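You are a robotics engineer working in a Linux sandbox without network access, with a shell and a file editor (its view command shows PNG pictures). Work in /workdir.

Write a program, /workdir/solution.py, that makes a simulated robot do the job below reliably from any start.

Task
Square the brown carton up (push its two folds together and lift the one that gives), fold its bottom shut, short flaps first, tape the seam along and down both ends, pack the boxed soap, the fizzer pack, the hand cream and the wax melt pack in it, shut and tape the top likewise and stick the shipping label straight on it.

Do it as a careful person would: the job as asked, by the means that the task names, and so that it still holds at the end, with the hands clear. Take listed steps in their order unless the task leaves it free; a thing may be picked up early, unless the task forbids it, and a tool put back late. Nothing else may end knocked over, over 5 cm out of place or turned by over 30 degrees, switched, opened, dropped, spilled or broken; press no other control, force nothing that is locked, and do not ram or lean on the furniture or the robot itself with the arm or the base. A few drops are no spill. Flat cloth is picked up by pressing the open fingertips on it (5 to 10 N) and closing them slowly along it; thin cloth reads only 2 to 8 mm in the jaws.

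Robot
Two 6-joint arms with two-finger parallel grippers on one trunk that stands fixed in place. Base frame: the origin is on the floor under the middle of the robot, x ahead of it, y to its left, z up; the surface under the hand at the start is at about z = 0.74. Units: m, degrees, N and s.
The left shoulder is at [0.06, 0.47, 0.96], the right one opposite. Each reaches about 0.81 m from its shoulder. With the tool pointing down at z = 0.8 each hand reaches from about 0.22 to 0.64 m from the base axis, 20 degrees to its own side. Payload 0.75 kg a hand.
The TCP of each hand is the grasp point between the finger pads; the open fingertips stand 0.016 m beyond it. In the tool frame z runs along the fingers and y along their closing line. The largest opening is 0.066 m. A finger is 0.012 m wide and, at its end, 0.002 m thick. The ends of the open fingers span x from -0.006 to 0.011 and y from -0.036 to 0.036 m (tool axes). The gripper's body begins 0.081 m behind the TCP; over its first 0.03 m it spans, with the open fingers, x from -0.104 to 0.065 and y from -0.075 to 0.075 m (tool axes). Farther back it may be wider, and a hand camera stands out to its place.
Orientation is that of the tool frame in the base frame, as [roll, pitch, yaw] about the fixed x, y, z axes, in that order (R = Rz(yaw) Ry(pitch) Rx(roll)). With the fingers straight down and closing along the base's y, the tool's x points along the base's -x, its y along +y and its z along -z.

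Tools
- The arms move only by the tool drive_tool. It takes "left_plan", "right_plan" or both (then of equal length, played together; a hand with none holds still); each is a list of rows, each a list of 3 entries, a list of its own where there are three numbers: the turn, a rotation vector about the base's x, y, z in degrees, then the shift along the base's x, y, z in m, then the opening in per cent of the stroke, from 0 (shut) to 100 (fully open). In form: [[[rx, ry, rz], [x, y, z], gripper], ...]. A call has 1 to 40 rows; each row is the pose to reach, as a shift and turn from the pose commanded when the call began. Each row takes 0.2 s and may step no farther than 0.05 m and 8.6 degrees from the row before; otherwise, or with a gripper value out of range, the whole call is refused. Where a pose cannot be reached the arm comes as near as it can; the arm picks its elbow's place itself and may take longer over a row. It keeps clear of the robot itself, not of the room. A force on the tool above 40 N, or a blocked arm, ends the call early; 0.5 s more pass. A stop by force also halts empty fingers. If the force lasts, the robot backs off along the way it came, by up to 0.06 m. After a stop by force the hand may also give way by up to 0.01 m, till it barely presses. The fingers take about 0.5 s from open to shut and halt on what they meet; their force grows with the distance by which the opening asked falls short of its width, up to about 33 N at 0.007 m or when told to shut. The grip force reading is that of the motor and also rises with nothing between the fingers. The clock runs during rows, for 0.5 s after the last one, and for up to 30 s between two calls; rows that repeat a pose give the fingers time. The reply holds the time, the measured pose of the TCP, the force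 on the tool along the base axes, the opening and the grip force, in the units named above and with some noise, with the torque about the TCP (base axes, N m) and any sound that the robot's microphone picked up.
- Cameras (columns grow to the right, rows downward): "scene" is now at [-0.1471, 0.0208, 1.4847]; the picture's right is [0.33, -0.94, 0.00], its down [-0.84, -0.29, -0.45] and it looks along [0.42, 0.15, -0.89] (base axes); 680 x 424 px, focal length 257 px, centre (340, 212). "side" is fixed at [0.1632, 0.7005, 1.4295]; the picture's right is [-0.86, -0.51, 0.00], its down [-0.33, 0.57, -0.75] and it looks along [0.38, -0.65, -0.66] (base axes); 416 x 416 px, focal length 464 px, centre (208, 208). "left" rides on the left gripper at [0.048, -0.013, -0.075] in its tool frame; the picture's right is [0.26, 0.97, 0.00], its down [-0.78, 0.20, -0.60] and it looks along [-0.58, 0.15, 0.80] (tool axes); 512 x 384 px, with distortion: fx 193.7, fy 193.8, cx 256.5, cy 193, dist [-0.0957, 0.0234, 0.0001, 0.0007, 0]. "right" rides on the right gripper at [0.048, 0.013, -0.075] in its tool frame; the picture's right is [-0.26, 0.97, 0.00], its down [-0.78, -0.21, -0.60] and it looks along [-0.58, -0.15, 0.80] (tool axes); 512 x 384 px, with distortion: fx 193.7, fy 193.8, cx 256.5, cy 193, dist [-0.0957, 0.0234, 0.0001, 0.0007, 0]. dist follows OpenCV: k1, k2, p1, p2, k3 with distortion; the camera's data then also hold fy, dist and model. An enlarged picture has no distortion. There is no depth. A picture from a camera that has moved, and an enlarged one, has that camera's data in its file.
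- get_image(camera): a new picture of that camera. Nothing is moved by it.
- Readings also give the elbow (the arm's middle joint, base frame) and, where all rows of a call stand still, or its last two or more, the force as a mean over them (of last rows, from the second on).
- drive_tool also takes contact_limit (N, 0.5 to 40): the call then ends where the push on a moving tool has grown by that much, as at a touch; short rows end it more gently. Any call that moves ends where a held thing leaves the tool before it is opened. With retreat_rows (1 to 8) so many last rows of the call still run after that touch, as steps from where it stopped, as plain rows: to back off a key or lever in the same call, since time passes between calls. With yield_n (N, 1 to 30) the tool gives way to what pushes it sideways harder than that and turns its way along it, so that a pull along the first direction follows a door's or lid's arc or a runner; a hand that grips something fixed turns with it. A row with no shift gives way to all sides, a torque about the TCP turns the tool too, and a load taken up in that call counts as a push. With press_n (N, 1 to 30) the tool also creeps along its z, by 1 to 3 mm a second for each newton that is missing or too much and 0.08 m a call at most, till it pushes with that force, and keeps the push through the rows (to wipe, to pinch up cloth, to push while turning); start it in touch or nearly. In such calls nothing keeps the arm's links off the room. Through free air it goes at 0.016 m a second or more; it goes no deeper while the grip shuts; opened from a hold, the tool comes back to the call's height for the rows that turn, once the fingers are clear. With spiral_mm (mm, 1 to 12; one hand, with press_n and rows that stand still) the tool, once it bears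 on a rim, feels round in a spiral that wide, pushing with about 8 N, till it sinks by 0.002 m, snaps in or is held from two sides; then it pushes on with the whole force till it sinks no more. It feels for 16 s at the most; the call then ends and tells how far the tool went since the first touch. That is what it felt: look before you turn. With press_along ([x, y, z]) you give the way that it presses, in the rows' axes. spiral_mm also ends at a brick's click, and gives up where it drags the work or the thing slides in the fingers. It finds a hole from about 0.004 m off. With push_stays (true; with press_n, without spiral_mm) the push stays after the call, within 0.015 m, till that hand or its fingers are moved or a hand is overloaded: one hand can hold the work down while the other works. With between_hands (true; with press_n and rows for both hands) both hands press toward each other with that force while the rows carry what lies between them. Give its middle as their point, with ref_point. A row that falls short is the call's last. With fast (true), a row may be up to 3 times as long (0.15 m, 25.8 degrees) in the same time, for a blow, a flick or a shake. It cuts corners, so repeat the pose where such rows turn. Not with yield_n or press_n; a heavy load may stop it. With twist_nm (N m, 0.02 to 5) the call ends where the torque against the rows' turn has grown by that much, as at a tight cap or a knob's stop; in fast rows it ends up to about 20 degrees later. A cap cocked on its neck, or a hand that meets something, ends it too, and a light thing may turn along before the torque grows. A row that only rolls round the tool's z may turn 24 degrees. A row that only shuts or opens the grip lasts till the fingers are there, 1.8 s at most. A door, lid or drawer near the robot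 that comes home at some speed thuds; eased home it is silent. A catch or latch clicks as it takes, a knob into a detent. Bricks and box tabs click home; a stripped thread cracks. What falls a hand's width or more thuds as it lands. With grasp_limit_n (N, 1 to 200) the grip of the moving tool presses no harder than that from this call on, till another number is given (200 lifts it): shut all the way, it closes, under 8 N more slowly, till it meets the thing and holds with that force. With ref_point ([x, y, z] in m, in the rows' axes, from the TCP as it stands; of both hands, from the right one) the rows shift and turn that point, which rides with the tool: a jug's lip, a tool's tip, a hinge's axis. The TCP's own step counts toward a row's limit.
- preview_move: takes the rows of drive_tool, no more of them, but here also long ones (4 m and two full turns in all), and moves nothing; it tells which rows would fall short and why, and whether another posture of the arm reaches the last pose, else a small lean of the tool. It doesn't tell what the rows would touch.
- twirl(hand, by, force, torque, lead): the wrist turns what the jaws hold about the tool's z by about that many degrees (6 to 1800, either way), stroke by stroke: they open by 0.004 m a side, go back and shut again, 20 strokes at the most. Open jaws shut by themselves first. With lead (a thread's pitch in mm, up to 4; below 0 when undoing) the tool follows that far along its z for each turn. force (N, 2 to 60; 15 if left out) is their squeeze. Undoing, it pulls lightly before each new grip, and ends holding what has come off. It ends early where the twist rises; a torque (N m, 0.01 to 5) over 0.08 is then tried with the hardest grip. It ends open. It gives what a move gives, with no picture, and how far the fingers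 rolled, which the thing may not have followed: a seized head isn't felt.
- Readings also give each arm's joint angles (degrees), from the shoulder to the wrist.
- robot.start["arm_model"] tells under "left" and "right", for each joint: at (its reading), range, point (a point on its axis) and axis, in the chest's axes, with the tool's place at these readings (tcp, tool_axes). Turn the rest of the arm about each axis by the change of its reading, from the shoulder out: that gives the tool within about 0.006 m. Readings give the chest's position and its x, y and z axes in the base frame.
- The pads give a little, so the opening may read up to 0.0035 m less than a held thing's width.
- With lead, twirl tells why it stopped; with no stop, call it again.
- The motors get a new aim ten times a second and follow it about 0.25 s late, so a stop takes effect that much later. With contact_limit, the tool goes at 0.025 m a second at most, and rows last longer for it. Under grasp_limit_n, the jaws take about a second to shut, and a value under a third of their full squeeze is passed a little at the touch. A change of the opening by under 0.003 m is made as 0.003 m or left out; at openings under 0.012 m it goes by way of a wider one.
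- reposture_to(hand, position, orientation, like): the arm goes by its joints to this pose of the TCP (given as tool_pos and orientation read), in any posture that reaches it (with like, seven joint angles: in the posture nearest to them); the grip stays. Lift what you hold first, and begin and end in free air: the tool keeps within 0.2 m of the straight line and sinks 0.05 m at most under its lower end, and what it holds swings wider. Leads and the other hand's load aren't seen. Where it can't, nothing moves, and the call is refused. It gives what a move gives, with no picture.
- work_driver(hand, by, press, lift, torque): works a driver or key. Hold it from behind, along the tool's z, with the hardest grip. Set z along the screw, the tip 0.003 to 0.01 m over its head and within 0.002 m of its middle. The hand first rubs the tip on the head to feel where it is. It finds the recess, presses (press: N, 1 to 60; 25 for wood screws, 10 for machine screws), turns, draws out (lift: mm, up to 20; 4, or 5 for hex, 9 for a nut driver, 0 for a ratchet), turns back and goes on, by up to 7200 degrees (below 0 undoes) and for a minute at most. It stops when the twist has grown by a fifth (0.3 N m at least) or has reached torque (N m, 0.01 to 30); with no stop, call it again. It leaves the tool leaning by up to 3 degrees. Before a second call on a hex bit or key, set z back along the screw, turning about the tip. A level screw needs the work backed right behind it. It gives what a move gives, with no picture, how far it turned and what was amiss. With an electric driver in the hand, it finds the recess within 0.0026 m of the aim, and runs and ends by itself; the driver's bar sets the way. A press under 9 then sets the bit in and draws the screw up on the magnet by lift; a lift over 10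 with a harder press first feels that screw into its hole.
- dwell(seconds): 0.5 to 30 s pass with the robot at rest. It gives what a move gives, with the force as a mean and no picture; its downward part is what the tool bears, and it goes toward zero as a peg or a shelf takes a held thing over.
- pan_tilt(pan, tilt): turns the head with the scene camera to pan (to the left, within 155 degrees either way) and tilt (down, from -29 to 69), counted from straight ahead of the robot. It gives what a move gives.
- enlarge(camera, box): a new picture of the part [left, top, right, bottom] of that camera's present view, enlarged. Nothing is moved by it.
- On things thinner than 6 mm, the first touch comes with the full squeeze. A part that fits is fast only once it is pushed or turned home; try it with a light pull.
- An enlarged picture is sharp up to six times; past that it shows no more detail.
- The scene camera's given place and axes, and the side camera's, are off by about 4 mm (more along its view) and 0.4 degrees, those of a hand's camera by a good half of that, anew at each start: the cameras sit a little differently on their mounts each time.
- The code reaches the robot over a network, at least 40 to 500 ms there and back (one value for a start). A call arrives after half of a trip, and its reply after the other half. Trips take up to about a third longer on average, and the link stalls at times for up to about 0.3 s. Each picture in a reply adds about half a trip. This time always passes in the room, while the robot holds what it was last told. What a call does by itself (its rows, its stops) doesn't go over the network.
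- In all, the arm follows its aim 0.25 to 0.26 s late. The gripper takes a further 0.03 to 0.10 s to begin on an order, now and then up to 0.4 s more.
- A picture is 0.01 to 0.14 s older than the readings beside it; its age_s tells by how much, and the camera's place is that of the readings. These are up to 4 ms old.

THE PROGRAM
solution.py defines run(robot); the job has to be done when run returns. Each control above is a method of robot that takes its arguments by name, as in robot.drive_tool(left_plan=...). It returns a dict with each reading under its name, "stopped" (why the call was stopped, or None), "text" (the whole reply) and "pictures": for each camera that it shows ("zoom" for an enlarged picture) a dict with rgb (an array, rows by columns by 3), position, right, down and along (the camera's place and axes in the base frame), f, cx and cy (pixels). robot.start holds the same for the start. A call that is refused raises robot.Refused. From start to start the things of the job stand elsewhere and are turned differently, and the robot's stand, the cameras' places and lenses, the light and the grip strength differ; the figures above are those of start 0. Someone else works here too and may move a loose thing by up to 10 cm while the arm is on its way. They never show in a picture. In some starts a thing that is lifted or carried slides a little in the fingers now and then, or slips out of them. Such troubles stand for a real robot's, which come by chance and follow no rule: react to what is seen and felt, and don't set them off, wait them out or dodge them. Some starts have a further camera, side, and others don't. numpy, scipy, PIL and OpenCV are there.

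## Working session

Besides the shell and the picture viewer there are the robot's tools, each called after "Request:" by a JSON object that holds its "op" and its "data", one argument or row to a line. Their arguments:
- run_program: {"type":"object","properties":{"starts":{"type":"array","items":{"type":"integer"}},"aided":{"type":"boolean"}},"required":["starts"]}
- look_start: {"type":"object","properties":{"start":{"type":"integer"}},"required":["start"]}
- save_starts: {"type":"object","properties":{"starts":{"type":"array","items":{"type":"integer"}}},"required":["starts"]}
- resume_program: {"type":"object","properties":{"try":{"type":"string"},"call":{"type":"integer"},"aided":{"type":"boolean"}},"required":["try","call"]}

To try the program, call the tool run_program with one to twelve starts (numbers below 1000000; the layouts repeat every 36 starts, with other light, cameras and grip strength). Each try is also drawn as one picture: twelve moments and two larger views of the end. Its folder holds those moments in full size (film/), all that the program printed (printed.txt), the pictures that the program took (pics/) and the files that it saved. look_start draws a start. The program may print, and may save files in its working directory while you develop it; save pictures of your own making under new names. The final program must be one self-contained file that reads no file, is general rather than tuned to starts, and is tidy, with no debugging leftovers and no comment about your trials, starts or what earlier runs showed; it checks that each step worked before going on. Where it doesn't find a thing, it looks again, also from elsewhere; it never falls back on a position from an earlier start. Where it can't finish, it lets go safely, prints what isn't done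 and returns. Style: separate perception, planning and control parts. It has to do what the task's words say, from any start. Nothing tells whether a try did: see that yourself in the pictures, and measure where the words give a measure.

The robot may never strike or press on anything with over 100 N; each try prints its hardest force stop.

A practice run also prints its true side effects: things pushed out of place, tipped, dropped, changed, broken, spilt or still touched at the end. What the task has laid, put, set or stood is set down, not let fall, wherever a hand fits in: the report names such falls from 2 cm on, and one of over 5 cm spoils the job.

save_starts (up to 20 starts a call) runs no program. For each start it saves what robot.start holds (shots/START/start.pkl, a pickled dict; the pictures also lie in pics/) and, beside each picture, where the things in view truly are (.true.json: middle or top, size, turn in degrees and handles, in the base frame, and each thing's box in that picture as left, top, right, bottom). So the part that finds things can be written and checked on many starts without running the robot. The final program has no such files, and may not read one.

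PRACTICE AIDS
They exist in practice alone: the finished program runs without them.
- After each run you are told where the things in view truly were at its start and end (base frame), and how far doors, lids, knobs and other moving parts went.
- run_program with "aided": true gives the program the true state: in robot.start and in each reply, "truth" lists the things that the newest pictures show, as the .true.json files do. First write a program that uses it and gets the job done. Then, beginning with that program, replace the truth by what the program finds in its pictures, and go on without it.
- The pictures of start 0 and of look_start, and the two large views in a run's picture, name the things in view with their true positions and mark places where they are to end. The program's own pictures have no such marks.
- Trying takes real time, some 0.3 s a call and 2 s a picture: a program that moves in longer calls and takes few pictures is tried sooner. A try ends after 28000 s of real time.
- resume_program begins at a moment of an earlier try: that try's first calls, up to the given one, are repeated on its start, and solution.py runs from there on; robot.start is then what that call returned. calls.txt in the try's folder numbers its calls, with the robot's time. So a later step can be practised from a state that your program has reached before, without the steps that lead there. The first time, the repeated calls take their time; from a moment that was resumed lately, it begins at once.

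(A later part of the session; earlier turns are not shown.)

```bash
cd /workdir && cat src/routes.py src/things.py
```

```text
from things import *

# ======================================================================
# Planning: the poses of the hands for each kind of work
#
# A waypoint is (position, axes, opening in per cent, push in N); a route is {hand: [waypoints]}.
# ======================================================================

TIP = np.array([0.0025, 0.0, 0.016])  # the end of the shut fingers, in tool axes
TIP_CORNER = np.array([0.011, 0.0, 0.016])
STROKE = 0.066
STOP_HEIGHT = 0.0016  # of the fingertips that hold the flat carton's left fold, over the table
HALF_LENGTH, HALF_WIDTH = LENGTH / 2 + CARD, WIDTH / 2 + CARD


def tilted(direction, tilt):
    """Fingers that lean from straight down toward a direction and close across it; the camera is behind."""
    return frame_zx(direction * sind(tilt) - Z * cosd(tilt), -direction * cosd(tilt) - Z * sind(tilt))


def edgewise(direction, tilt, camera_side=-X):
    """Fingers that lean toward a direction and close along it."""
    across = np.cross(direction, Z)
    return frame_zx(direction * sind(tilt) - Z * cosd(tilt), across * np.sign(across @ camera_side))


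def touch(point, axes, opening=0, push=0 * Z, tip=TIP):
    return point - axes @ tip, axes, opening, push


def raised(waypoint, shift, opening=None):
    return waypoint[0] + shift, waypoint[1], waypoint[2] if opening is None else opening, 0 * Z


def route_of(rows):
    """The route through rows {hand: waypoint}."""
    return {hand: [row[hand] for row in rows] for hand in rows[0]}


def between(first, second, part):
    """A thing part of its way from one pose on the table to another."""
    return first.shifted(part * (second.place - first.place), part * wrap(second.yaw - first.yaw))


def dragged(start, goal, force, parts):
    """Poses and pushes with which a thing is pressed on and dragged over parts of its way from one pose to another."""
    way = goal.place - start.place
    return [(between(start, goal, part), force * (min(part * 3, 0.3) * way / max(norm(way), 0.02) - Z)) for part in parts]


def in_hand(thing, p, R):
    """A thing in the axes of a tool."""
    return thing.moved(R.T @ (thing.place - p), R.T @ thing.axes)


def on_table(point):
    return np.array([point[0], point[1], TABLE])


# ---- squaring the carton up

def sliding(flat, height=0.0, push=0 * Z):
    """Both hands on top of the flat carton."""
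    middle, right = on_table(flat.place) + height * Z, -flat.axes[:, 0]
    return {"left": touch(middle - 0.135 * right + 0.008 * Z, tilted(right, 10), 0, push),
            "right": touch(middle + 0.135 * right + 0.01 * Z, tilted(-right, 25), 0, push)}


def lower_crease(carton, side):
    """The point of the table under the middle of the left (1) or right (-1) end of a lying carton's lower wall."""
    return on_table(carton.place) + (side * LENGTH / 2 + WIDTH / 2 * cosd(carton.shear)) * carton.axes[:, 0]


def left_stop(carton, height, off=0.0, push=0 * Z):
    """The left hand as a stop for the left fold."""
    left = carton.axes[:, 0]
    point = lower_crease(carton, 1) + off * left + height * Z
    return touch(point, edgewise(-left, 32), 0, push, np.array([0.0015, -0.002, 0.016]))


def right_fold(carton, angle, height, off=0.0, push=0 * Z):
    """The right hand with its leading finger in the right fold, when the wall under that stands at an angle."""
    left = carton.axes[:, 0]
    point = lower_crease(carton, -1) + (WIDTH + off) * (sind(angle) * Z - cosd(angle) * left) + height * Z
    axes = edgewise(left, np.interp(angle, [20, 80, 135], [12, 22, 36]))
    return touch(point, axes, 100, push, np.array([0.0015, -STROKE / 2, 0.016]))


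def beside_folds(flat, off, heights, push=0 * Z):
    return {"left": left_stop(flat, heights["left"], off, push), "right": right_fold(flat, 0, heights["right"], off, push)}


def opening(flat, floors, angle, force, lift):
    """The folds pushed together; floors is how much higher than TABLE each hand has felt the table."""
    left = flat.axes[:, 0]
    diagonal = unit(WIDTH * sind(angle) * Z - (LENGTH + WIDTH * cosd(angle)) * left)
    return {"left": left_stop(flat, floors["left"] + STOP_HEIGHT + 0.0015 * (force < 3), push=force * (diagonal @ left) * left),
            "right": right_fold(flat, angle, floors["right"] + 0.0028 + lift, push=-force * diagonal)}


def overfolding(tube, angle):
    """The right hand bending the opened carton past square, while it holds it down."""
    down, along = np.interp(angle, [80, 100, 115, 135], [13, 13, 9, 6]), np.interp(angle, [80, 100, 120, 135], [3, 2, 0, -1])
    return right_fold(tube, angle, CARD, push=along * tube.axes[:, 0] - down * Z)


# ---- turning the carton over

def rolled(lying, standing, angle, clear=0.0):
    """The carton on its way from lying to standing, as its near end is raised by an angle."""
    axes = rot_z(np.interp(angle, [35, 85], [lying.yaw, standing.yaw]) - 90) @ rot_y(angle) @ np.column_stack([Y, Z, X])
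    place = lying.place + (standing.place - lying.place) * np.clip((angle - 20) / 70, 0, 1) + 0.015 * sind(2 * angle) * X
    place[2] = TABLE + clear + (standing.place[2] - TABLE) * sind(angle) + HALF_WIDTH * cosd(angle)
    return lying.moved(place, axes)


def rolling(lying, standing, angle, clear=0.0, back=0.0, opening=0):
    """The right hand pinching the flap on top of the carton's near end."""
    carton = rolled(lying, standing, angle, clear)
    hinge = carton.at(np.array([0, HALF_WIDTH - CARD / 2, -LONG_HINGE]))
    left = carton.axes[:, 0]
    inward = turn(left, max(0, 12 - angle)) @ carton.axes[:, 2]
    fingers = cosd(25) * inward + sind(25) * left
    return hinge - 0.0635 * inward - back * fingers, frame_zx(fingers, -left), opening, 0 * Z


def tipped(standing, lying, carried, angle, clear):
    """The carton carried part of its way to where it is to lie, and tipped away from the robot by an angle."""
    carton = between(standing, lying, carried)
    height = TABLE + clear + (LONG_HINGE + FLAP) * cosd(angle) + HALF_WIDTH * sind(angle)
    return carton.moved(np.r_[carton.place[:2], height], turn(carton.axes[:, 0], angle) @ carton.axes)


def squeezing(carton, off=0.0, force=0.0):
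    """Both hands square on the short walls of a carton that stands or is being tipped."""
    row, up = {}, carton.axes[:, 2]
    tilt = np.interp(up[2], [0.7, 1], [0, 8])
    for hand in HANDS:
        inward = -SIDE[hand] * carton.axes[:, 0]
        point = carton.at(np.array([0, 0.04, 0.032])) - (HALF_LENGTH + off) * inward
        row[hand] = touch(point, frame_zx(inward * cosd(tilt) - up * sind(tilt), -up), 70, force * inward)
    return row


# ---- flaps

def on_flap(hinge, onward, angle, radius, off, force, axes):
    """A fingertip on the back of a flap that has been turned from upright toward a direction."""
    along, back = sind(angle) * onward + cosd(angle) * Z, sind(angle) * Z - cosd(angle) * onward
    return touch(hinge + radius * along + (0.003 + off) * back, axes, 0, -force * back)


def short_flaps(carton, angles, force=0.0, off=0.0, radius=None):
    """Each hand on the short flap of its side, at one angle for both or at an angle for each."""
    left, away, row = carton.axes[:, 0], -carton.axes[:, 1], {}
    for hand, angle in zip(HANDS, np.broadcast_to(angles, 2)):
        inward, tilt = -SIDE[hand] * left, np.interp(angle, [0, 90, 120, 140, 155], [27, 22, 18, 9, 1])
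        axes = turn(left, -np.interp(angle, [0, 90], [5, 12])) @ edgewise(inward, tilt, -away)
        hinge = carton.place + SHORT_HINGE * Z + 0.022 * away - (HALF_LENGTH - CARD / 2) * inward
        row[hand] = on_flap(hinge, inward, angle, radius or np.interp(angle, [40, 110], [0.055, 0.042]), off, force, axes)
    return row


def long_flaps(carton, angle, force=0.0, off=0.0, radius=0.055):
    left, away, row = carton.axes[:, 0], -carton.axes[:, 1], {}
    for hand in HANDS:
        inward = SIDE[hand] * away
        axes = turn(np.cross(inward, Z), np.interp(angle, [-70, 0, 90], [56, 25, 8])) @ tilted(-SIDE[hand] * left, 35)
        hinge = carton.place + LONG_HINGE * Z - (HALF_WIDTH - CARD / 2) * inward
        row[hand] = on_flap(hinge, inward, angle, radius, off, force, axes @ rot_z(180 * (hand == "left")))
    return row


def spreading(carton, angle, force=0.0, off=0.0, radius=0.055):
    """Both hands bending the long flaps outward."""
    left, away, row = carton.axes[:, 0], -carton.axes[:, 1], {}
    for hand in HANDS:
        outward = -SIDE[hand] * away
        axes = turn(np.cross(outward, Z), 5) @ tilted(-SIDE[hand] * left, np.interp(angle, [0, 60], [48, 30]))
        hinge = carton.place + LONG_HINGE * Z + (HALF_WIDTH - CARD / 2) * outward
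        row[hand] = on_flap(hinge, outward, angle, radius, off, force, axes)
    return row


# ---- the tape gun

def dragging(hand, thing, height=0.0, push=0 * Z):
    """Fingertips on top of a thing, to drag it: the right hand's on the near side of the gun's roll, the left hand's on a pack."""
    nearer, opening = (0.034, 85) if hand == "right" else (0.0, 30)
    outward = on_table(thing.place) - on_table(shoulder(hand))
    top = max(block.skin(1)[:, 2].max() for block in thing.blocks())
    point = np.r_[thing.place[:2], top + height] - nearer * unit(outward)
    tilt = np.interp(norm(outward) - nearer, [0.55, 0.72, 0.75], [15, 46, 53])
    return touch(point, tilted(unit(outward), tilt), opening, push, TIP_CORNER)


def gun_grasp(tool, tilt, opening=75):
    return tool.at(np.array([-0.085, HANDLE_Y, -0.002])), tool.axes @ tilted(X, tilt) @ rot_z(180), opening, 0 * Z


def seam_middle(carton):
    return carton.place + (LONG_HINGE + CARD / 2) * Z


def taping(carton, held, along, up, pitch, push=(0, 0), play=0, aside=0.0):
    """The left hand with the gun, whose pose in the hand is held; its roller is placed from the seam's middle.

    push is along the seam and upward; play is the side to which the load turns the gun in the fingers.
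    """
    onward, left = carton.axes[:, 0], carton.axes[:, 1]
    nose = -cosd(pitch) * onward - sind(pitch) * Z
    axes = np.column_stack([nose, np.cross(left, nose), left]) @ held.axes.T
    roller = seam_middle(carton) + along * onward + up * Z + aside * left
    return roller - axes @ held.at(ROLLER), turn(left, 5.5 * play) @ axes, 0, push[0] * onward + push[1] * Z


def holding_shut(carton, along, up, force=0.0, twist=0.0, aside=0.0):
    """The right hand's open fingers on both long flaps."""
    point = seam_middle(carton) + along * carton.axes[:, 0] + up * Z + aside * carton.axes[:, 1]
    return touch(point, rot_z(twist) @ tilted(carton.axes[:, 0], 35), 100, -force * Z, TIP_CORNER)


# ---- the packs and the label

def pack_grasp(item, across, sense, tilt, lean=0.0, twist=0.0):
    """The left hand's fingers round the top of a pack, closing along its axis number across."""
    size = 2 * item.parts[0].half
    along = sense * unit(np.cross(item.axes[:, across], Z))
    axes = rot_z(twist) @ turn(along, lean) @ tilted(along, tilt)
    top = item.place + (np.abs(item.axes[2]) @ size / 2 + 0.001) * Z
    return top - 0.012 * along, axes, min(100, (size[across] + 0.016) / STROKE * 100), 0 * Z


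LABEL_PINCH, LABEL_BEND = np.array([-0.049, -0.031, 0.0]), np.array([-0.025, 0.0, 0.0])


def label_hold(bearing):
    """How the label sits in fingers that pinch its near right corner from a bearing."""
    return in_hand(drooping_label(np.zeros(3), np.eye(3)), LABEL_PINCH, frame_zx(rot_z(bearing) @ X, -X))


def label_pinch(sheet, held, opening=0, back=0.0, peel=0.0):
    """The right hand's fingers above and below the label, whose near end they bend up by the angle peel."""
    bent = sheet.axes @ rot_y(peel)
    level = bent @ held.axes.T
    axes = turn(np.cross(bent[:, 2], level[:, 2]), 7) @ level
    return sheet.at(LABEL_BEND) - bent @ LABEL_BEND - level @ held.place - back * axes[:, 2], axes, opening, 0 * Z


def label_goal(carton):
    return label(seam_middle(carton) - 0.0375 * carton.axes[:, 1], carton.axes)


def label_pressing(sheet, along, up=0.0, force=0.0, aside=0.0):
    axes = tilted(-unit(sheet.axes[:, 0] + sheet.axes[:, 1]), 25)
    return touch(sheet.at(np.array([along, aside, up])), axes, 0, -force * Z, TIP_CORNER)
from geometry import *

# ======================================================================
# The things of the job
# ======================================================================

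TABLE = 0.74
LENGTH, WIDTH, HEIGHT, FLAP, CARD = 0.22, 0.15, 0.101, 0.075, 0.0035  # the carton, inside its creases
SHORT_HINGE, LONG_HINGE = 0.047, 0.051  # from the middle of the walls
BOARD = 0.008
PACKS = {"boxed soap": (0.078, 0.050, 0.030), "fizzer pack": (0.078, 0.042, 0.038),
         "hand cream": (0.085, 0.036, 0.032), "wax melt pack": (0.070, 0.052, 0.026)}
LABEL_SIZE = (0.114, 0.076, 0.0004)
FEEDER_TOP = TABLE + 0.075
ROLLER, ROLLER_RADIUS = np.array([0.104, -0.0613, 0.0]), 0.0125  # from the roll's middle; x runs to the gun's nose
HANDLE_Y = -0.0265
GUN_HEIGHT = TABLE + 0.029


class Block:
    """A box, or a cylinder about its z axis."""

    def __init__(self, centre, size, axes=np.eye(3), colour=None, is_round=False):
        self.centre, self.half, self.axes = np.asarray(centre, float), np.asarray(size, float) / 2, axes
        self.colour, self.is_round = colour, is_round

    def placed(self, origin, axes=np.eye(3)):
        return Block(origin + axes @ self.centre, 2 * self.half, axes @ self.axes, self.colour, self.is_round)

    def grown(self, by):
        return Block(self.centre, 2 * (self.half + by), self.axes, self.colour, self.is_round)

    def distance(self, points):
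        """How far points are from the block; negative inside it."""
        d = np.abs((points - self.centre) @ self.axes)
        if self.is_round:
            d = np.stack([np.hypot(d[..., 0], d[..., 1]), d[..., 2]], -1) - self.half[1:]
        else:
            d = d - self.half
        return np.linalg.norm(np.maximum(d, 0), axis=-1) + np.minimum(d.max(-1), 0)

    def hides(self, points, eye):
        """Whether the block stands between the eye and each point."""
        start, way = (points - self.centre) @ self.axes, (eye - points) @ self.axes + 1e-9
        half = np.maximum(self.half - 0.0003, 1e-5)
        a, b = (-half - start) / way, (half - start) / way
        near, far = np.minimum(a, b), np.maximum(a, b)
        if self.is_round:
            speed = (way[:, :2] ** 2).sum(1)
            closest = -(start * way)[:, :2].sum(1) / speed
            inside = (half[0] ** 2 - (start[:, :2] ** 2).sum(1)) / speed + closest ** 2
            chord = np.sign(inside) * np.sqrt(np.abs(inside))
            near[:, :2], far[:, :2] = (closest - chord)[:, None], (closest + chord)[:, None]
        return np.maximum(near.max(1), 0) < np.minimum(far.min(1), 1)

    def edges(self, spacing):
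        """Points along the edges, and the edges' directions."""
        points, directions = [], []
        if self.is_round:
            angles = np.arange(0, 2 * np.pi, spacing / self.half[0])
            ring = np.column_stack([np.cos(angles), np.sin(angles), 0 * angles])
            points, directions = [(ring + Z) * self.half, (ring - Z) * self.half], [np.cross(Z, ring)] * 2
        for k in range(0 if self.is_round else 3):
            count = int(2 * self.half[k] / spacing)
            for a, b in ((1, 1), (1, -1), (-1, 1), (-1, -1)):
                line = np.column_stack([(np.arange(count) * 2 + 1.0) / max(count, 1) - 1, [a] * count, [b] * count])
                points.append(np.roll(line, k, 1) * self.half)
                directions.append(np.tile(np.eye(3)[k], (count, 1)))
        return self.centre + np.vstack(points) @ self.axes.T, np.vstack(directions) @ self.axes.T

    def skin(self, spacing):
        """Points spread over the surface."""
        grid = np.stack(np.meshgrid(*[np.linspace(-1, 1, int(2 * h / spacing) + 2) for h in self.half]), -1).reshape(-1, 3)
        grid = grid[np.abs(grid).max(1) == 1]
        if self.is_round:
            grid[:, :2] *= (np.abs(grid[:, :2]).max(1) / np.maximum(np.hypot(grid[:, 0], grid[:, 1]), 1e-9))[:, None]
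        return self.centre + (grid * self.half) @ self.axes.T


def span(x, y, z, **traits):
    """The box between two values of each coordinate."""
    low, high = np.array([x, y, z]).T
    return Block((low + high) / 2, high - low, **traits)


def cylinder(centre, radius, low, high, **traits):
    return Block([centre[0], centre[1], (low + high) / 2], [2 * radius, 2 * radius, high - low], is_round=True, **traits)


class Thing:
    """Blocks in their own frame, and where that frame is."""

    def __init__(self, parts, place, axes):
        self.parts, self.place, self.axes = parts, np.asarray(place, float), axes

    def blocks(self):
        return [part.placed(self.place, self.axes) for part in self.parts]

    def at(self, point):
        return self.place + self.axes @ point

    def moved(self, place, axes=None):
        other = copy.copy(self)
        other.place, other.axes = np.asarray(place, float), self.axes if axes is None else axes
        return other

    def shifted(self, shift, angle, axis=Z):
        return self.moved(self.place + shift, turn(axis, angle) @ self.axes)

    @property
    def yaw(self):
        return heading(self.axes[:, 0])


class Carton(Thing):
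    """A tube of four walls about the z axis, x along the long ones, with four flaps at each end.

    shear is the angle between the walls; flaps[end][wall] is how far a flap is folded in, where end 1 is
    at +z and the walls are at +x, -x (short) and +y, -y (long).
    """

    def __init__(self, place, axes, shear=90.0, flaps=np.zeros((2, 4))):
        self.shear, self.flaps = shear, np.array(flaps, float)
        slant = np.array([-cosd(shear), sind(shear), 0])
        sides = [(X * LENGTH / 2, slant, WIDTH), (-X * LENGTH / 2, -slant, WIDTH),
                 (slant * WIDTH / 2, -X, LENGTH), (-slant * WIDTH / 2, X, LENGTH)]
        parts = []
        for k, (middle, along, length) in enumerate(sides):
            out = np.cross(along, Z)
            middle = middle + out * CARD / 2
            parts.append(Block(middle, (length, CARD, HEIGHT), np.column_stack([along, -out, Z])))
            for end, way in enumerate((-Z, Z)):
                flap = cosd(self.flaps[end, k]) * way - sind(self.flaps[end, k]) * out
                hinge = middle + way * (SHORT_HINGE if k < 2 else LONG_HINGE)
                parts.append(Block(hinge + flap * FLAP / 2, (length - 0.006, CARD, FLAP),
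                                   np.column_stack([along, np.cross(flap, along), flap])))
        super().__init__(parts, place, axes)

    def changed(self, shear=None, flaps=None):
        """The same carton with other angles, still resting on the table if it lies."""
        shear = self.shear if shear is None else shear
        lift = (sind(shear) - sind(self.shear)) * WIDTH / 2 * self.axes[2, 1]
        return Carton(self.place + lift * Z, self.axes, shear, self.flaps if flaps is None else flaps)

    def folded(self, short, long):
        """The same carton with the flaps of the upper end at other angles."""
        return self.changed(flaps=[self.flaps[0], [short, short, long, long]])


def lying_carton(spot, yaw, shear, flaps=np.zeros((2, 4))):
    """The carton on a long wall; with yaw 90 its end 1 points away from the robot."""
    along = rot_z(yaw) @ X
    height = TABLE + CARD + WIDTH / 2 * sind(shear)
    return Carton([spot[0], spot[1], height], np.column_stack([along, Z, np.cross(along, Z)]), shear, flaps)


def standing_carton(spot, yaw, lower_flaps, upper_flaps=(0, 0, 0, 0)):
    """The carton on one end, whose flaps are all shut (90) or all straight (0)."""
    height = TABLE + LONG_HINGE + (CARD / 2 if lower_flaps else FLAP)
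    return Carton([spot[0], spot[1], height], rot_z(yaw), 90.0, [[lower_flaps] * 4, upper_flaps])


def gun(place, axes):
    return Thing([span((-0.19, -0.06), (HANDLE_Y - 0.01, HANDLE_Y + 0.01), (-0.014, 0.014), colour="red"),
                  cylinder((0, 0), 0.054, -0.024, 0.024, colour="tape"), cylinder((0, 0), 0.0375, -0.023, 0.0245, colour="red"),
                  cylinder(ROLLER, ROLLER_RADIUS, -0.025, 0.025)], place, axes)


def pack(name, place, axes):
    return Thing([Block(np.zeros(3), PACKS[name], colour=name)], place, axes)


def label(place, axes):
    return Thing([Block(np.zeros(3), LABEL_SIZE, colour="white")], place, axes)


def drooping_label(place, axes):
    """The label held by its near third, from which the other two hang down."""
    size = np.array(LABEL_SIZE) / [3, 1, 1]
    parts, crease = [], -LABEL_SIZE[0] / 2 * X
    for bend in (0, 12, 24):
        along = size[0] * rot_y(bend) @ X
        parts.append(Block(crease + along / 2, size, rot_y(bend), "white"))
        crease = crease + along
    return Thing(parts, place, axes)


def feeder(shipping_label):
    """The feeder under a label that has not been taken yet."""
    return Thing([span((-0.033, 0.085), (-0.06, 0.06), (-0.075, -0.001))], shipping_label.place, shipping_label.axes)


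def board(packs):
    """The board under packs that have not been taken yet."""
    middle = np.mean([one.place for one in packs], 0)
    yaw = np.degrees(np.angle(sum(np.exp(2j * np.radians(one.yaw)) for one in packs))) / 2
    return Thing([Block(np.zeros(3), (0.2, 0.15, BOARD))], [middle[0], middle[1], TABLE + BOARD / 2], rot_z(yaw))


def hand_parts(width):
    """The gripper in its tool frame: the body, then the fingers."""
    body = [span((-0.024, 0.017), (-0.077, 0.077), (-0.1, -0.072)), span((0, 0.065), (-0.022, 0.022), (-0.1, -0.07)),
            span((-0.105, 0), (-0.028, 0.028), (-0.14, -0.095)), cylinder((0, 0), 0.035, -0.235, -0.1)]
    fingers = [span(x, sorted([side * width / 2, side * (width / 2 + thick)]), z) for side in (1, -1)
               for x, thick, z in (((-0.008, 0.013), 0.005, (-0.005, 0.016)), ((-0.016, 0.019), 0.013, (-0.035, -0.005)),
                                   ((-0.027, 0.028), 0.022, (-0.072, -0.035)))]
    return body, fingers


def limb(start, end, radius):
    return Block((start + end) / 2, (2 * radius, 2 * radius, norm(end - start) + radius),
                 frame_zx(end - start, np.cross(end - start, Z)), is_round=True)


def arm_blocks(hand, q, width):
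    p, R, joints, _ = arm_chain(hand, q)
    return ([part.placed(p, R) for parts in hand_parts(width) for part in parts]
            + [limb(joints[2], joints[3], 0.035), limb(joints[1], joints[2], 0.04)])


ROBOT_PLATE = span((-0.2, 0.178), (-0.56, 0.56), (0.775, 0.835))


def all_blocks(things):
    return [block for thing in things for block in thing.blocks()]
```

```bash
cd /workdir && cat src/planning.py
```

```text
from routes import *
import functools
import itertools

# ======================================================================
# Planning: where the work is done, and the ways there
# ======================================================================

STIFFNESS = 700.0  # N/m of an arm, roughly
ROOM = 0.012  # a margin with which a plan is taken at once
PARK = np.array([-25.0, -15, 100, 0, 85, -25])
SEAM_YAW = 45.0
GUN_SWIVEL = 57.0  # the tilt of the fingers on the tape gun at which its handle lies against the hand
PACK_PLACES = {"boxed soap": (-0.048, -0.033), "fizzer pack": (-0.012, 0.036), "hand cream": (0.048, -0.038),
               "wax melt pack": (0.068, 0.031)}  # along and across the carton; the tallest is clear of the short flaps' swing
WRIST_BEND = {"left": 1, "right": -1}  # for the squeeze


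class Bench:
    """What is known of the things on the bench; a thing that is held or packed is not listed."""

    def __init__(self, things, edge):
        self.things, self.edge = things, edge
        packs = [things[name] for name in PACKS]
        things["board"], things["feeder"] = board(packs), feeder(things["label"])
        side = max(0.38, things["board"].blocks()[0].skin(1)[:, 1].max() + 0.02)
        things["unknown"] = Thing([span((0.4, 1), (side, 1), (TABLE, 0.84)), span((0.66, 1), (side + 0.04, 1), (TABLE, 0.97)),
                                   span((0.8, 1), (-0.3, 0.2), (TABLE, 1.05))], np.zeros(3), np.eye(3))

    def floor_at(self, point):
        """The height of the board, or off it of the table."""
        under = np.r_[point[:2], TABLE + BOARD / 2]
        return TABLE + BOARD * (self.things["board"].blocks()[0].distance(under) < 0)

    def solids(self, *left_out):
        """The blocks of all things but the named ones."""
        return all_blocks(thing for name, thing in self.things.items() if name not in left_out) + [ROBOT_PLATE]


def clearance(points, blocks):
    """The least distance of points from blocks, up to 0.1 m."""
    middle = points.mean(0)
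    least, radius = 0.1, np.linalg.norm(points - middle, axis=1).max()
    for block in blocks:
        if block.distance(middle) - radius < least:
            least = min(least, block.distance(points).min())
    return least


def skin_of(blocks, spacing=0.015):
    return np.vstack([block.skin(spacing) for block in blocks])


@functools.lru_cache(None)
def hand_skin(opening):
    """Points on the gripper's body and on its fingers, close enough on the edges not to miss a flap."""
    return [np.vstack([skin_of(parts, 0.02)] + [part.edges(0.005)[0] for part in parts]) for parts in hand_parts(opening / 100 * STROKE)]


def arm_clearance(hand, q, opening, blocks, load=None):
    """How far an arm, and the points of its load in tool axes, are from blocks, and the hand's body from the table."""
    p, R, joints, _ = arm_chain(hand, q)
    body, fingers = (p + points @ R.T for points in hand_skin(round(opening)))
    points = np.vstack([body, fingers] + ([] if load is None else [p + load @ R.T]))
    return min(body[:, 2].min() - TABLE, clearance(points, blocks), clearance(np.linspace(*joints[2:4], 8), blocks) - 0.035)


def posture_for(hand, waypoint, bend=1):
    return nearest_posture(hand, within_reach(hand, *waypoint[:2]), waypoint[1], np.array([0, 0, 0, 0, 900.0 * bend, 0]))


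def margin(hand, waypoints, blocks, load=None, bend=1):
    """How far a hand stays, at waypoints, from its limits and from blocks."""
    least = 0.1
    for p, R, opening, push in waypoints:
        wrist = p - WRIST_TO_TCP * R[:, 2] - shoulder(hand)
        spare = REACH - max(norm(wrist), norm(wrist + push / STIFFNESS))
        if spare < 0:
            return spare - 0.05
        q = posture_for(hand, (p, R), bend)
        angles = min(joint_margin(q) - 3, abs(q[4]) - 12)
        least = min(least, 2 * spare, 0.002 * angles, arm_clearance(hand, q, opening, blocks, load))
    return least


def rows_margin(rows, blocks, bends=None):
    return min(margin(hand, waypoints, blocks, bend=bends[hand] if bends else 1) for hand, waypoints in route_of(rows).items())


def choose(options, margins, enough=ROOM):
    """The first option whose margins, of which there is a series, are all enough; else the one with the most."""
    best, most = None, -np.inf
    for option in options:
        least = np.inf
        for value in margins(option):
            least = min(least, value)
            if least <= most:
                break
        if least > most + 0.001:
            best, most = option, least
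        if most >= enough:
            break
    return best, most


def spots(xs, ys, yaws, liked, liked_yaw):
    """Places (x, y) and yaws on a grid, those nearest to the liked ones first."""
    options = [(np.array([x, y]), yaw) for x, y, yaw in itertools.product(xs, ys, yaws)]
    return sorted(options, key=lambda o: norm(o[0] - liked[:2]) + 0.002 * abs(o[1] - liked_yaw))


def carton_clearance(carton, blocks):
    return clearance(skin_of(carton.blocks(), 0.03), blocks)


def tube_from(carton):
    """Where the opened carton is to lie, so that the right hand reaches far enough over it."""
    crease, left = lower_crease(carton, -1), carton.axes[:, 0]
    return lying_carton(crease + (LENGTH / 2 - np.clip(crease[1] + 0.015, 0, 0.12)) * left, carton.yaw, 90)


def plan_opening(bench):
    """Where the flat carton is slid to be squared up."""
    now, blocks, floors = bench.things["carton"], bench.solids("carton"), dict.fromkeys(HANDS, 0.0)
    ground = blocks[:-1]

    def margins(flat):
        tube = tube_from(flat)
        yield margin("right", [right_fold(flat, 2, 0.003, 0.012), overfolding(tube, 135)], ground)
        yield margin("left", [left_stop(flat, 0.001, 0.012), left_stop(flat, 0.03, 0.012)], ground)
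        yield rows_margin([opening(flat, floors, 30, 20, 0), opening(flat, floors, 80, 8, 0), sliding(flat)], ground)
        yield min(carton_clearance(flat, ground), carton_clearance(tube, blocks)) + 0.004
        yield carton_clearance(between(now, flat, 0.5), ground) + ROOM

    nearest = max(0.33, bench.edge + 0.07)
    options = spots(nearest + 0.015 * np.arange(6), np.arange(-0.1, 0.17, 0.015), (90, 83, 97, 76),
                    np.array([nearest, min(now.place[1], 0.07)]), 90)
    return choose((lying_carton(spot, yaw, 2) for spot, yaw in options), margins)


def gun_margins(tool, tilt, blocks):
    """Margins for taking the gun up from where it lies."""
    grasp = gun_grasp(tool, tilt)
    yield margin("left", [grasp, raised(grasp, 0.05 * Z)], blocks)


def gun_options(bench, may_drag=True):
    """Poses in which the gun lies or to which it can be dragged, each with a tilt for taking it and a margin."""
    now, blocks = bench.things["gun"], bench.solids("gun", "carton")
    places = spots(np.arange(0.46, 0.66, 0.02), np.arange(-0.16, 0.07, 0.02), (0,), now.place, 0)
    options = []
    for tool in [now] + [now.moved(np.r_[spot, now.place[2]]) for spot, _ in places if may_drag]:
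        rooms = {tilt: min(gun_margins(tool, tilt, blocks)) for tilt in (50, 45, 40, 30)}
        way = np.inf
        if tool is not now and max(rooms.values()) > 0:
            way = min(clearance(skin_of(between(now, tool, part).blocks()), blocks) for part in (0.5, 1))
        options += [(tool, tilt, min(room, way)) for tilt, room in rooms.items() if min(room, way) > 0]
    return options


def plan_gun(options, carton):
    """The option of gun_options to use beside the standing carton."""
    blocks = carton.folded(90, 45).blocks()

    def margins(option):
        tool, tilt, room = option
        yield room
        yield clearance(skin_of(tool.blocks()), blocks) - 0.01
        yield from gun_margins(tool, tilt, blocks)
        if tool is not options[0][0]:
            yield margin("right", [dragging("right", tool)], blocks)

    return choose(options, margins)


def usual_hold():
    """How the gun hangs in the left hand."""
    tool = gun(np.zeros(3), np.eye(3))
    return in_hand(tool, *gun_grasp(tool, GUN_SWIVEL)[:2])


def plan_standing(bench, shut):
    """Where the lying carton is stood up, with its lower flaps shut or not."""
    lying, blocks = bench.things["carton"], bench.solids("carton")
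    lasting = bench.solids("carton", "gun", *(PACKS if shut else ()))[:-1]
    guns, held = gun_options(bench), usual_hold()
    load = skin_of(held.blocks(), 0.025)

    def margins(carton):
        yield margin("right", [holding_shut(carton, 0.07, 0, 16, 45), holding_shut(carton, 0.07, 0.07)], blocks)
        yield carton_clearance(carton.folded(0, -60 * shut), blocks) - 0.005
        yield rows_margin([short_flaps(carton, 0), long_flaps(carton, -60 * shut), long_flaps(carton, 90)], blocks)
        yield min(carton_clearance(rolled(lying, carton, angle), blocks[:-1]) for angle in (40, 60, 75))
        yield margin("right", [rolling(lying, carton, angle) for angle in (45, 90)], blocks)
        yield margin("left", [taping(carton, held, -0.145, -0.06, 90), taping(carton, held, 0.14, -0.058, 33),
                              taping(carton, held, 0.16, -0.05, 58)], lasting, load)
        yield plan_gun(guns, carton)[1]

    nearest = max(0.335, bench.edge + 0.085)
    options = spots(nearest + 0.015 * np.arange(5), np.arange(-0.09, 0.13, 0.015), (SEAM_YAW,), np.array([nearest, 0.06]), SEAM_YAW)
    return choose((standing_carton(spot, yaw, 90 * shut) for spot, yaw in options), margins)


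def plan_lying(bench):
    """Where the carton, standing with its taped bottom up, is laid down."""
    standing, blocks = bench.things["carton"], bench.solids("carton")[:-1]

    def margins(lying):
        poses = [tipped(standing, lying, carried, angle, 0) for carried, angle in ((1, 90), (1, 60), (1, 0), (0.5, 0))]
        for pose in poses:
            yield rows_margin([squeezing(pose), squeezing(pose, 0.02)], blocks, WRIST_BEND)
        yield margin("right", [rolling(lying, standing, 0)], blocks)
        yield min(carton_clearance(pose, blocks) for pose in poses)

    nearest = max(0.335, bench.edge + 0.07)
    options = spots(nearest + 0.015 * np.arange(6), np.arange(-0.06, 0.2, 0.015), (90, 80, 70, 100), np.array([nearest, 0.09]), 90)
    return choose((lying_carton(spot, yaw, 90, [[0] * 4, [90] * 4]) for spot, yaw in options), margins)


def plan_view(hand, point, facing, blocks):
    """A pose from which a hand's camera sees a point, best of all from the side of a direction."""
    options = [touch(point - distance * axes[:, 2], axes, 100) for swing in (0, 30, -30, 60, -60) for tilt in (45, 30, 60)
               for distance in (0.14, 0.2) for spin in (0, 180) for axes in [tilted(rot_z(swing) @ -facing, tilt) @ rot_z(spin)]]
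    return choose(options, lambda option: [margin(hand, [option], blocks)], 0.025)


def plan_pack_grasp(item, blocks):
    """A waypoint from which the left hand takes a pack, and the pack's pose in the shut hand."""
    size = 2 * item.parts[0].half
    sides = [k for k in range(3) if size[k] < 0.055 and abs(item.axes[2, k]) < 0.5]
    options = sorted(itertools.product(sides, (1, -1), (25, 12, 35), (0, 8, -8, 15, -15), (0, 10, -10, 20, -20)),
                     key=lambda o: abs(o[2] - 25) + 2 * abs(o[3]) + 1.2 * abs(o[4]))

    def margins(option):
        grasp = pack_grasp(item, *option)
        yield margin("left", [grasp, raised(grasp, 0.04 * Z)], blocks)

    option, room = choose(options, margins, 0.005)
    return (pack_grasp(item, *option), in_hand(item, *pack_grasp(item, *option[:3])[:2])), room


def plan_pack_drag(item, blocks):
    """A place, nearer to the left shoulder, from which a pack can be taken."""
    inward = unit(on_table(shoulder("left")) - on_table(item.place))
    options = [item.shifted(distance * rot_z(swing) @ inward, 0) for distance in (0.04, 0.06, 0.08, 0.11, 0.14) for swing in (0, 25, -25)]

    def margins(goal):
        yield min(clearance(skin_of(between(item, goal, part).blocks()) + 0.01 * Z, blocks) for part in (0.3, 0.6, 1))
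        yield plan_pack_grasp(goal, blocks)[1]

    return choose(options, margins, 0.005)


def plan_pack_place(name, held, carton, blocks):
    """The waypoints that bring a held pack down to its place in the carton, and its pose there."""
    end, side = PACK_PLACES[name]
    along, aside = np.sign(end) * carton.axes[:, 0], np.sign(side) * carton.axes[:, 1]
    across = held.axes[:, np.abs(held.axes[1]).argmax()]
    longest = held.axes[:, 0] * np.sign(held.axes[0, 0] * -1 + held.axes[2, 0] * 0.3)
    flat = np.column_stack([along, np.cross(Z, along), Z]) @ np.column_stack(
        [longest, across * np.sign(across[1]), np.cross(longest, across * np.sign(across[1]))]).T
    middle = carton.at(np.array([end, side, CARD / 2 - SHORT_HINGE]))

    def lowered(lean, pitch):
        R = turn(np.cross(aside, Z), lean) @ turn(np.cross(Z, along), pitch) @ flat
        item = held.moved(middle + np.abs((R @ held.axes)[2]) @ held.parts[0].half * Z, R @ held.axes)
        p = item.place - R @ held.place
        inward = carton.place - middle
        inward[2] = 0
        return [(p + height * Z + part * inward, R, None, 0 * Z) for height, part in ((0.2, 0.45), (0.08, 0.25), (0.03, 0), (0, 0))]

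    def margins(waypoints):
        yield margin("left", [(p, R, 75, push) for p, R, _, push in waypoints], blocks)

    waypoints, room = choose((lowered(lean, pitch) for pitch in (0, -5, 5, -10, 10, -16, 16, -22) for lean in (16, 13, 19)), margins, 0.005)
    return (waypoints, held.moved(middle + np.abs((flat @ held.axes)[2]) @ held.parts[0].half * Z, flat @ held.axes)), room


def plan_label_pinch(sheet, carton):
    """How the label is to sit in the fingers, and the angle by which they peel it up."""
    def margins(option):
        held, peel = option
        yield margin("right", [label_pinch(sheet, held, 70, back, peel) for back in (0.035, 0)], [ROBOT_PLATE])
        yield margin("right", [raised(label_pinch(label_goal(carton), held), 0.009 * Z)], [ROBOT_PLATE]) + 0.005

    return choose([(label_hold(bearing), peel) for bearing, peel in ((75, 20), (80, 24), (85, 28), (90, 30), (68, 18))], margins)


def lifted(q, angle):
    """A posture with the whole arm swung up at the shoulder."""
    return q - angle * np.eye(6)[1]


def plan_transit(hand, start, goal, opening, blocks, load=None):
    """Postures through which an arm gets from one posture to another without touching blocks."""
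    def room(q):
        p, R = forward(hand, q)
        return min(arm_clearance(hand, q, opening, blocks, load), (p + R @ TIP)[2] - TABLE)

    ends = np.array([start, goal])
    rooms = np.array([room(start), room(goal)])

    def margins(way):
        for a, b in zip([start] + way, way):
            for q in np.linspace(a, b, int(np.abs(b - a).max() / 5) + 2)[1:]:
                allowed = np.minimum(rooms - 0.003 + 0.001 * np.abs(q - ends).max(1), 0.025).min()
                yield room(q) - allowed

    ways = [[goal]]
    for angle in (8, 16, 28):
        ways += [[lifted(start, angle), goal], [lifted(goal, angle), goal], [lifted(start, angle), lifted(goal, angle), goal]]
    ways += [[lifted(start, angle), PARK, lifted(goal, angle), goal] for angle in (0, 16, 28)]
    return choose(ways, margins, 0)
```

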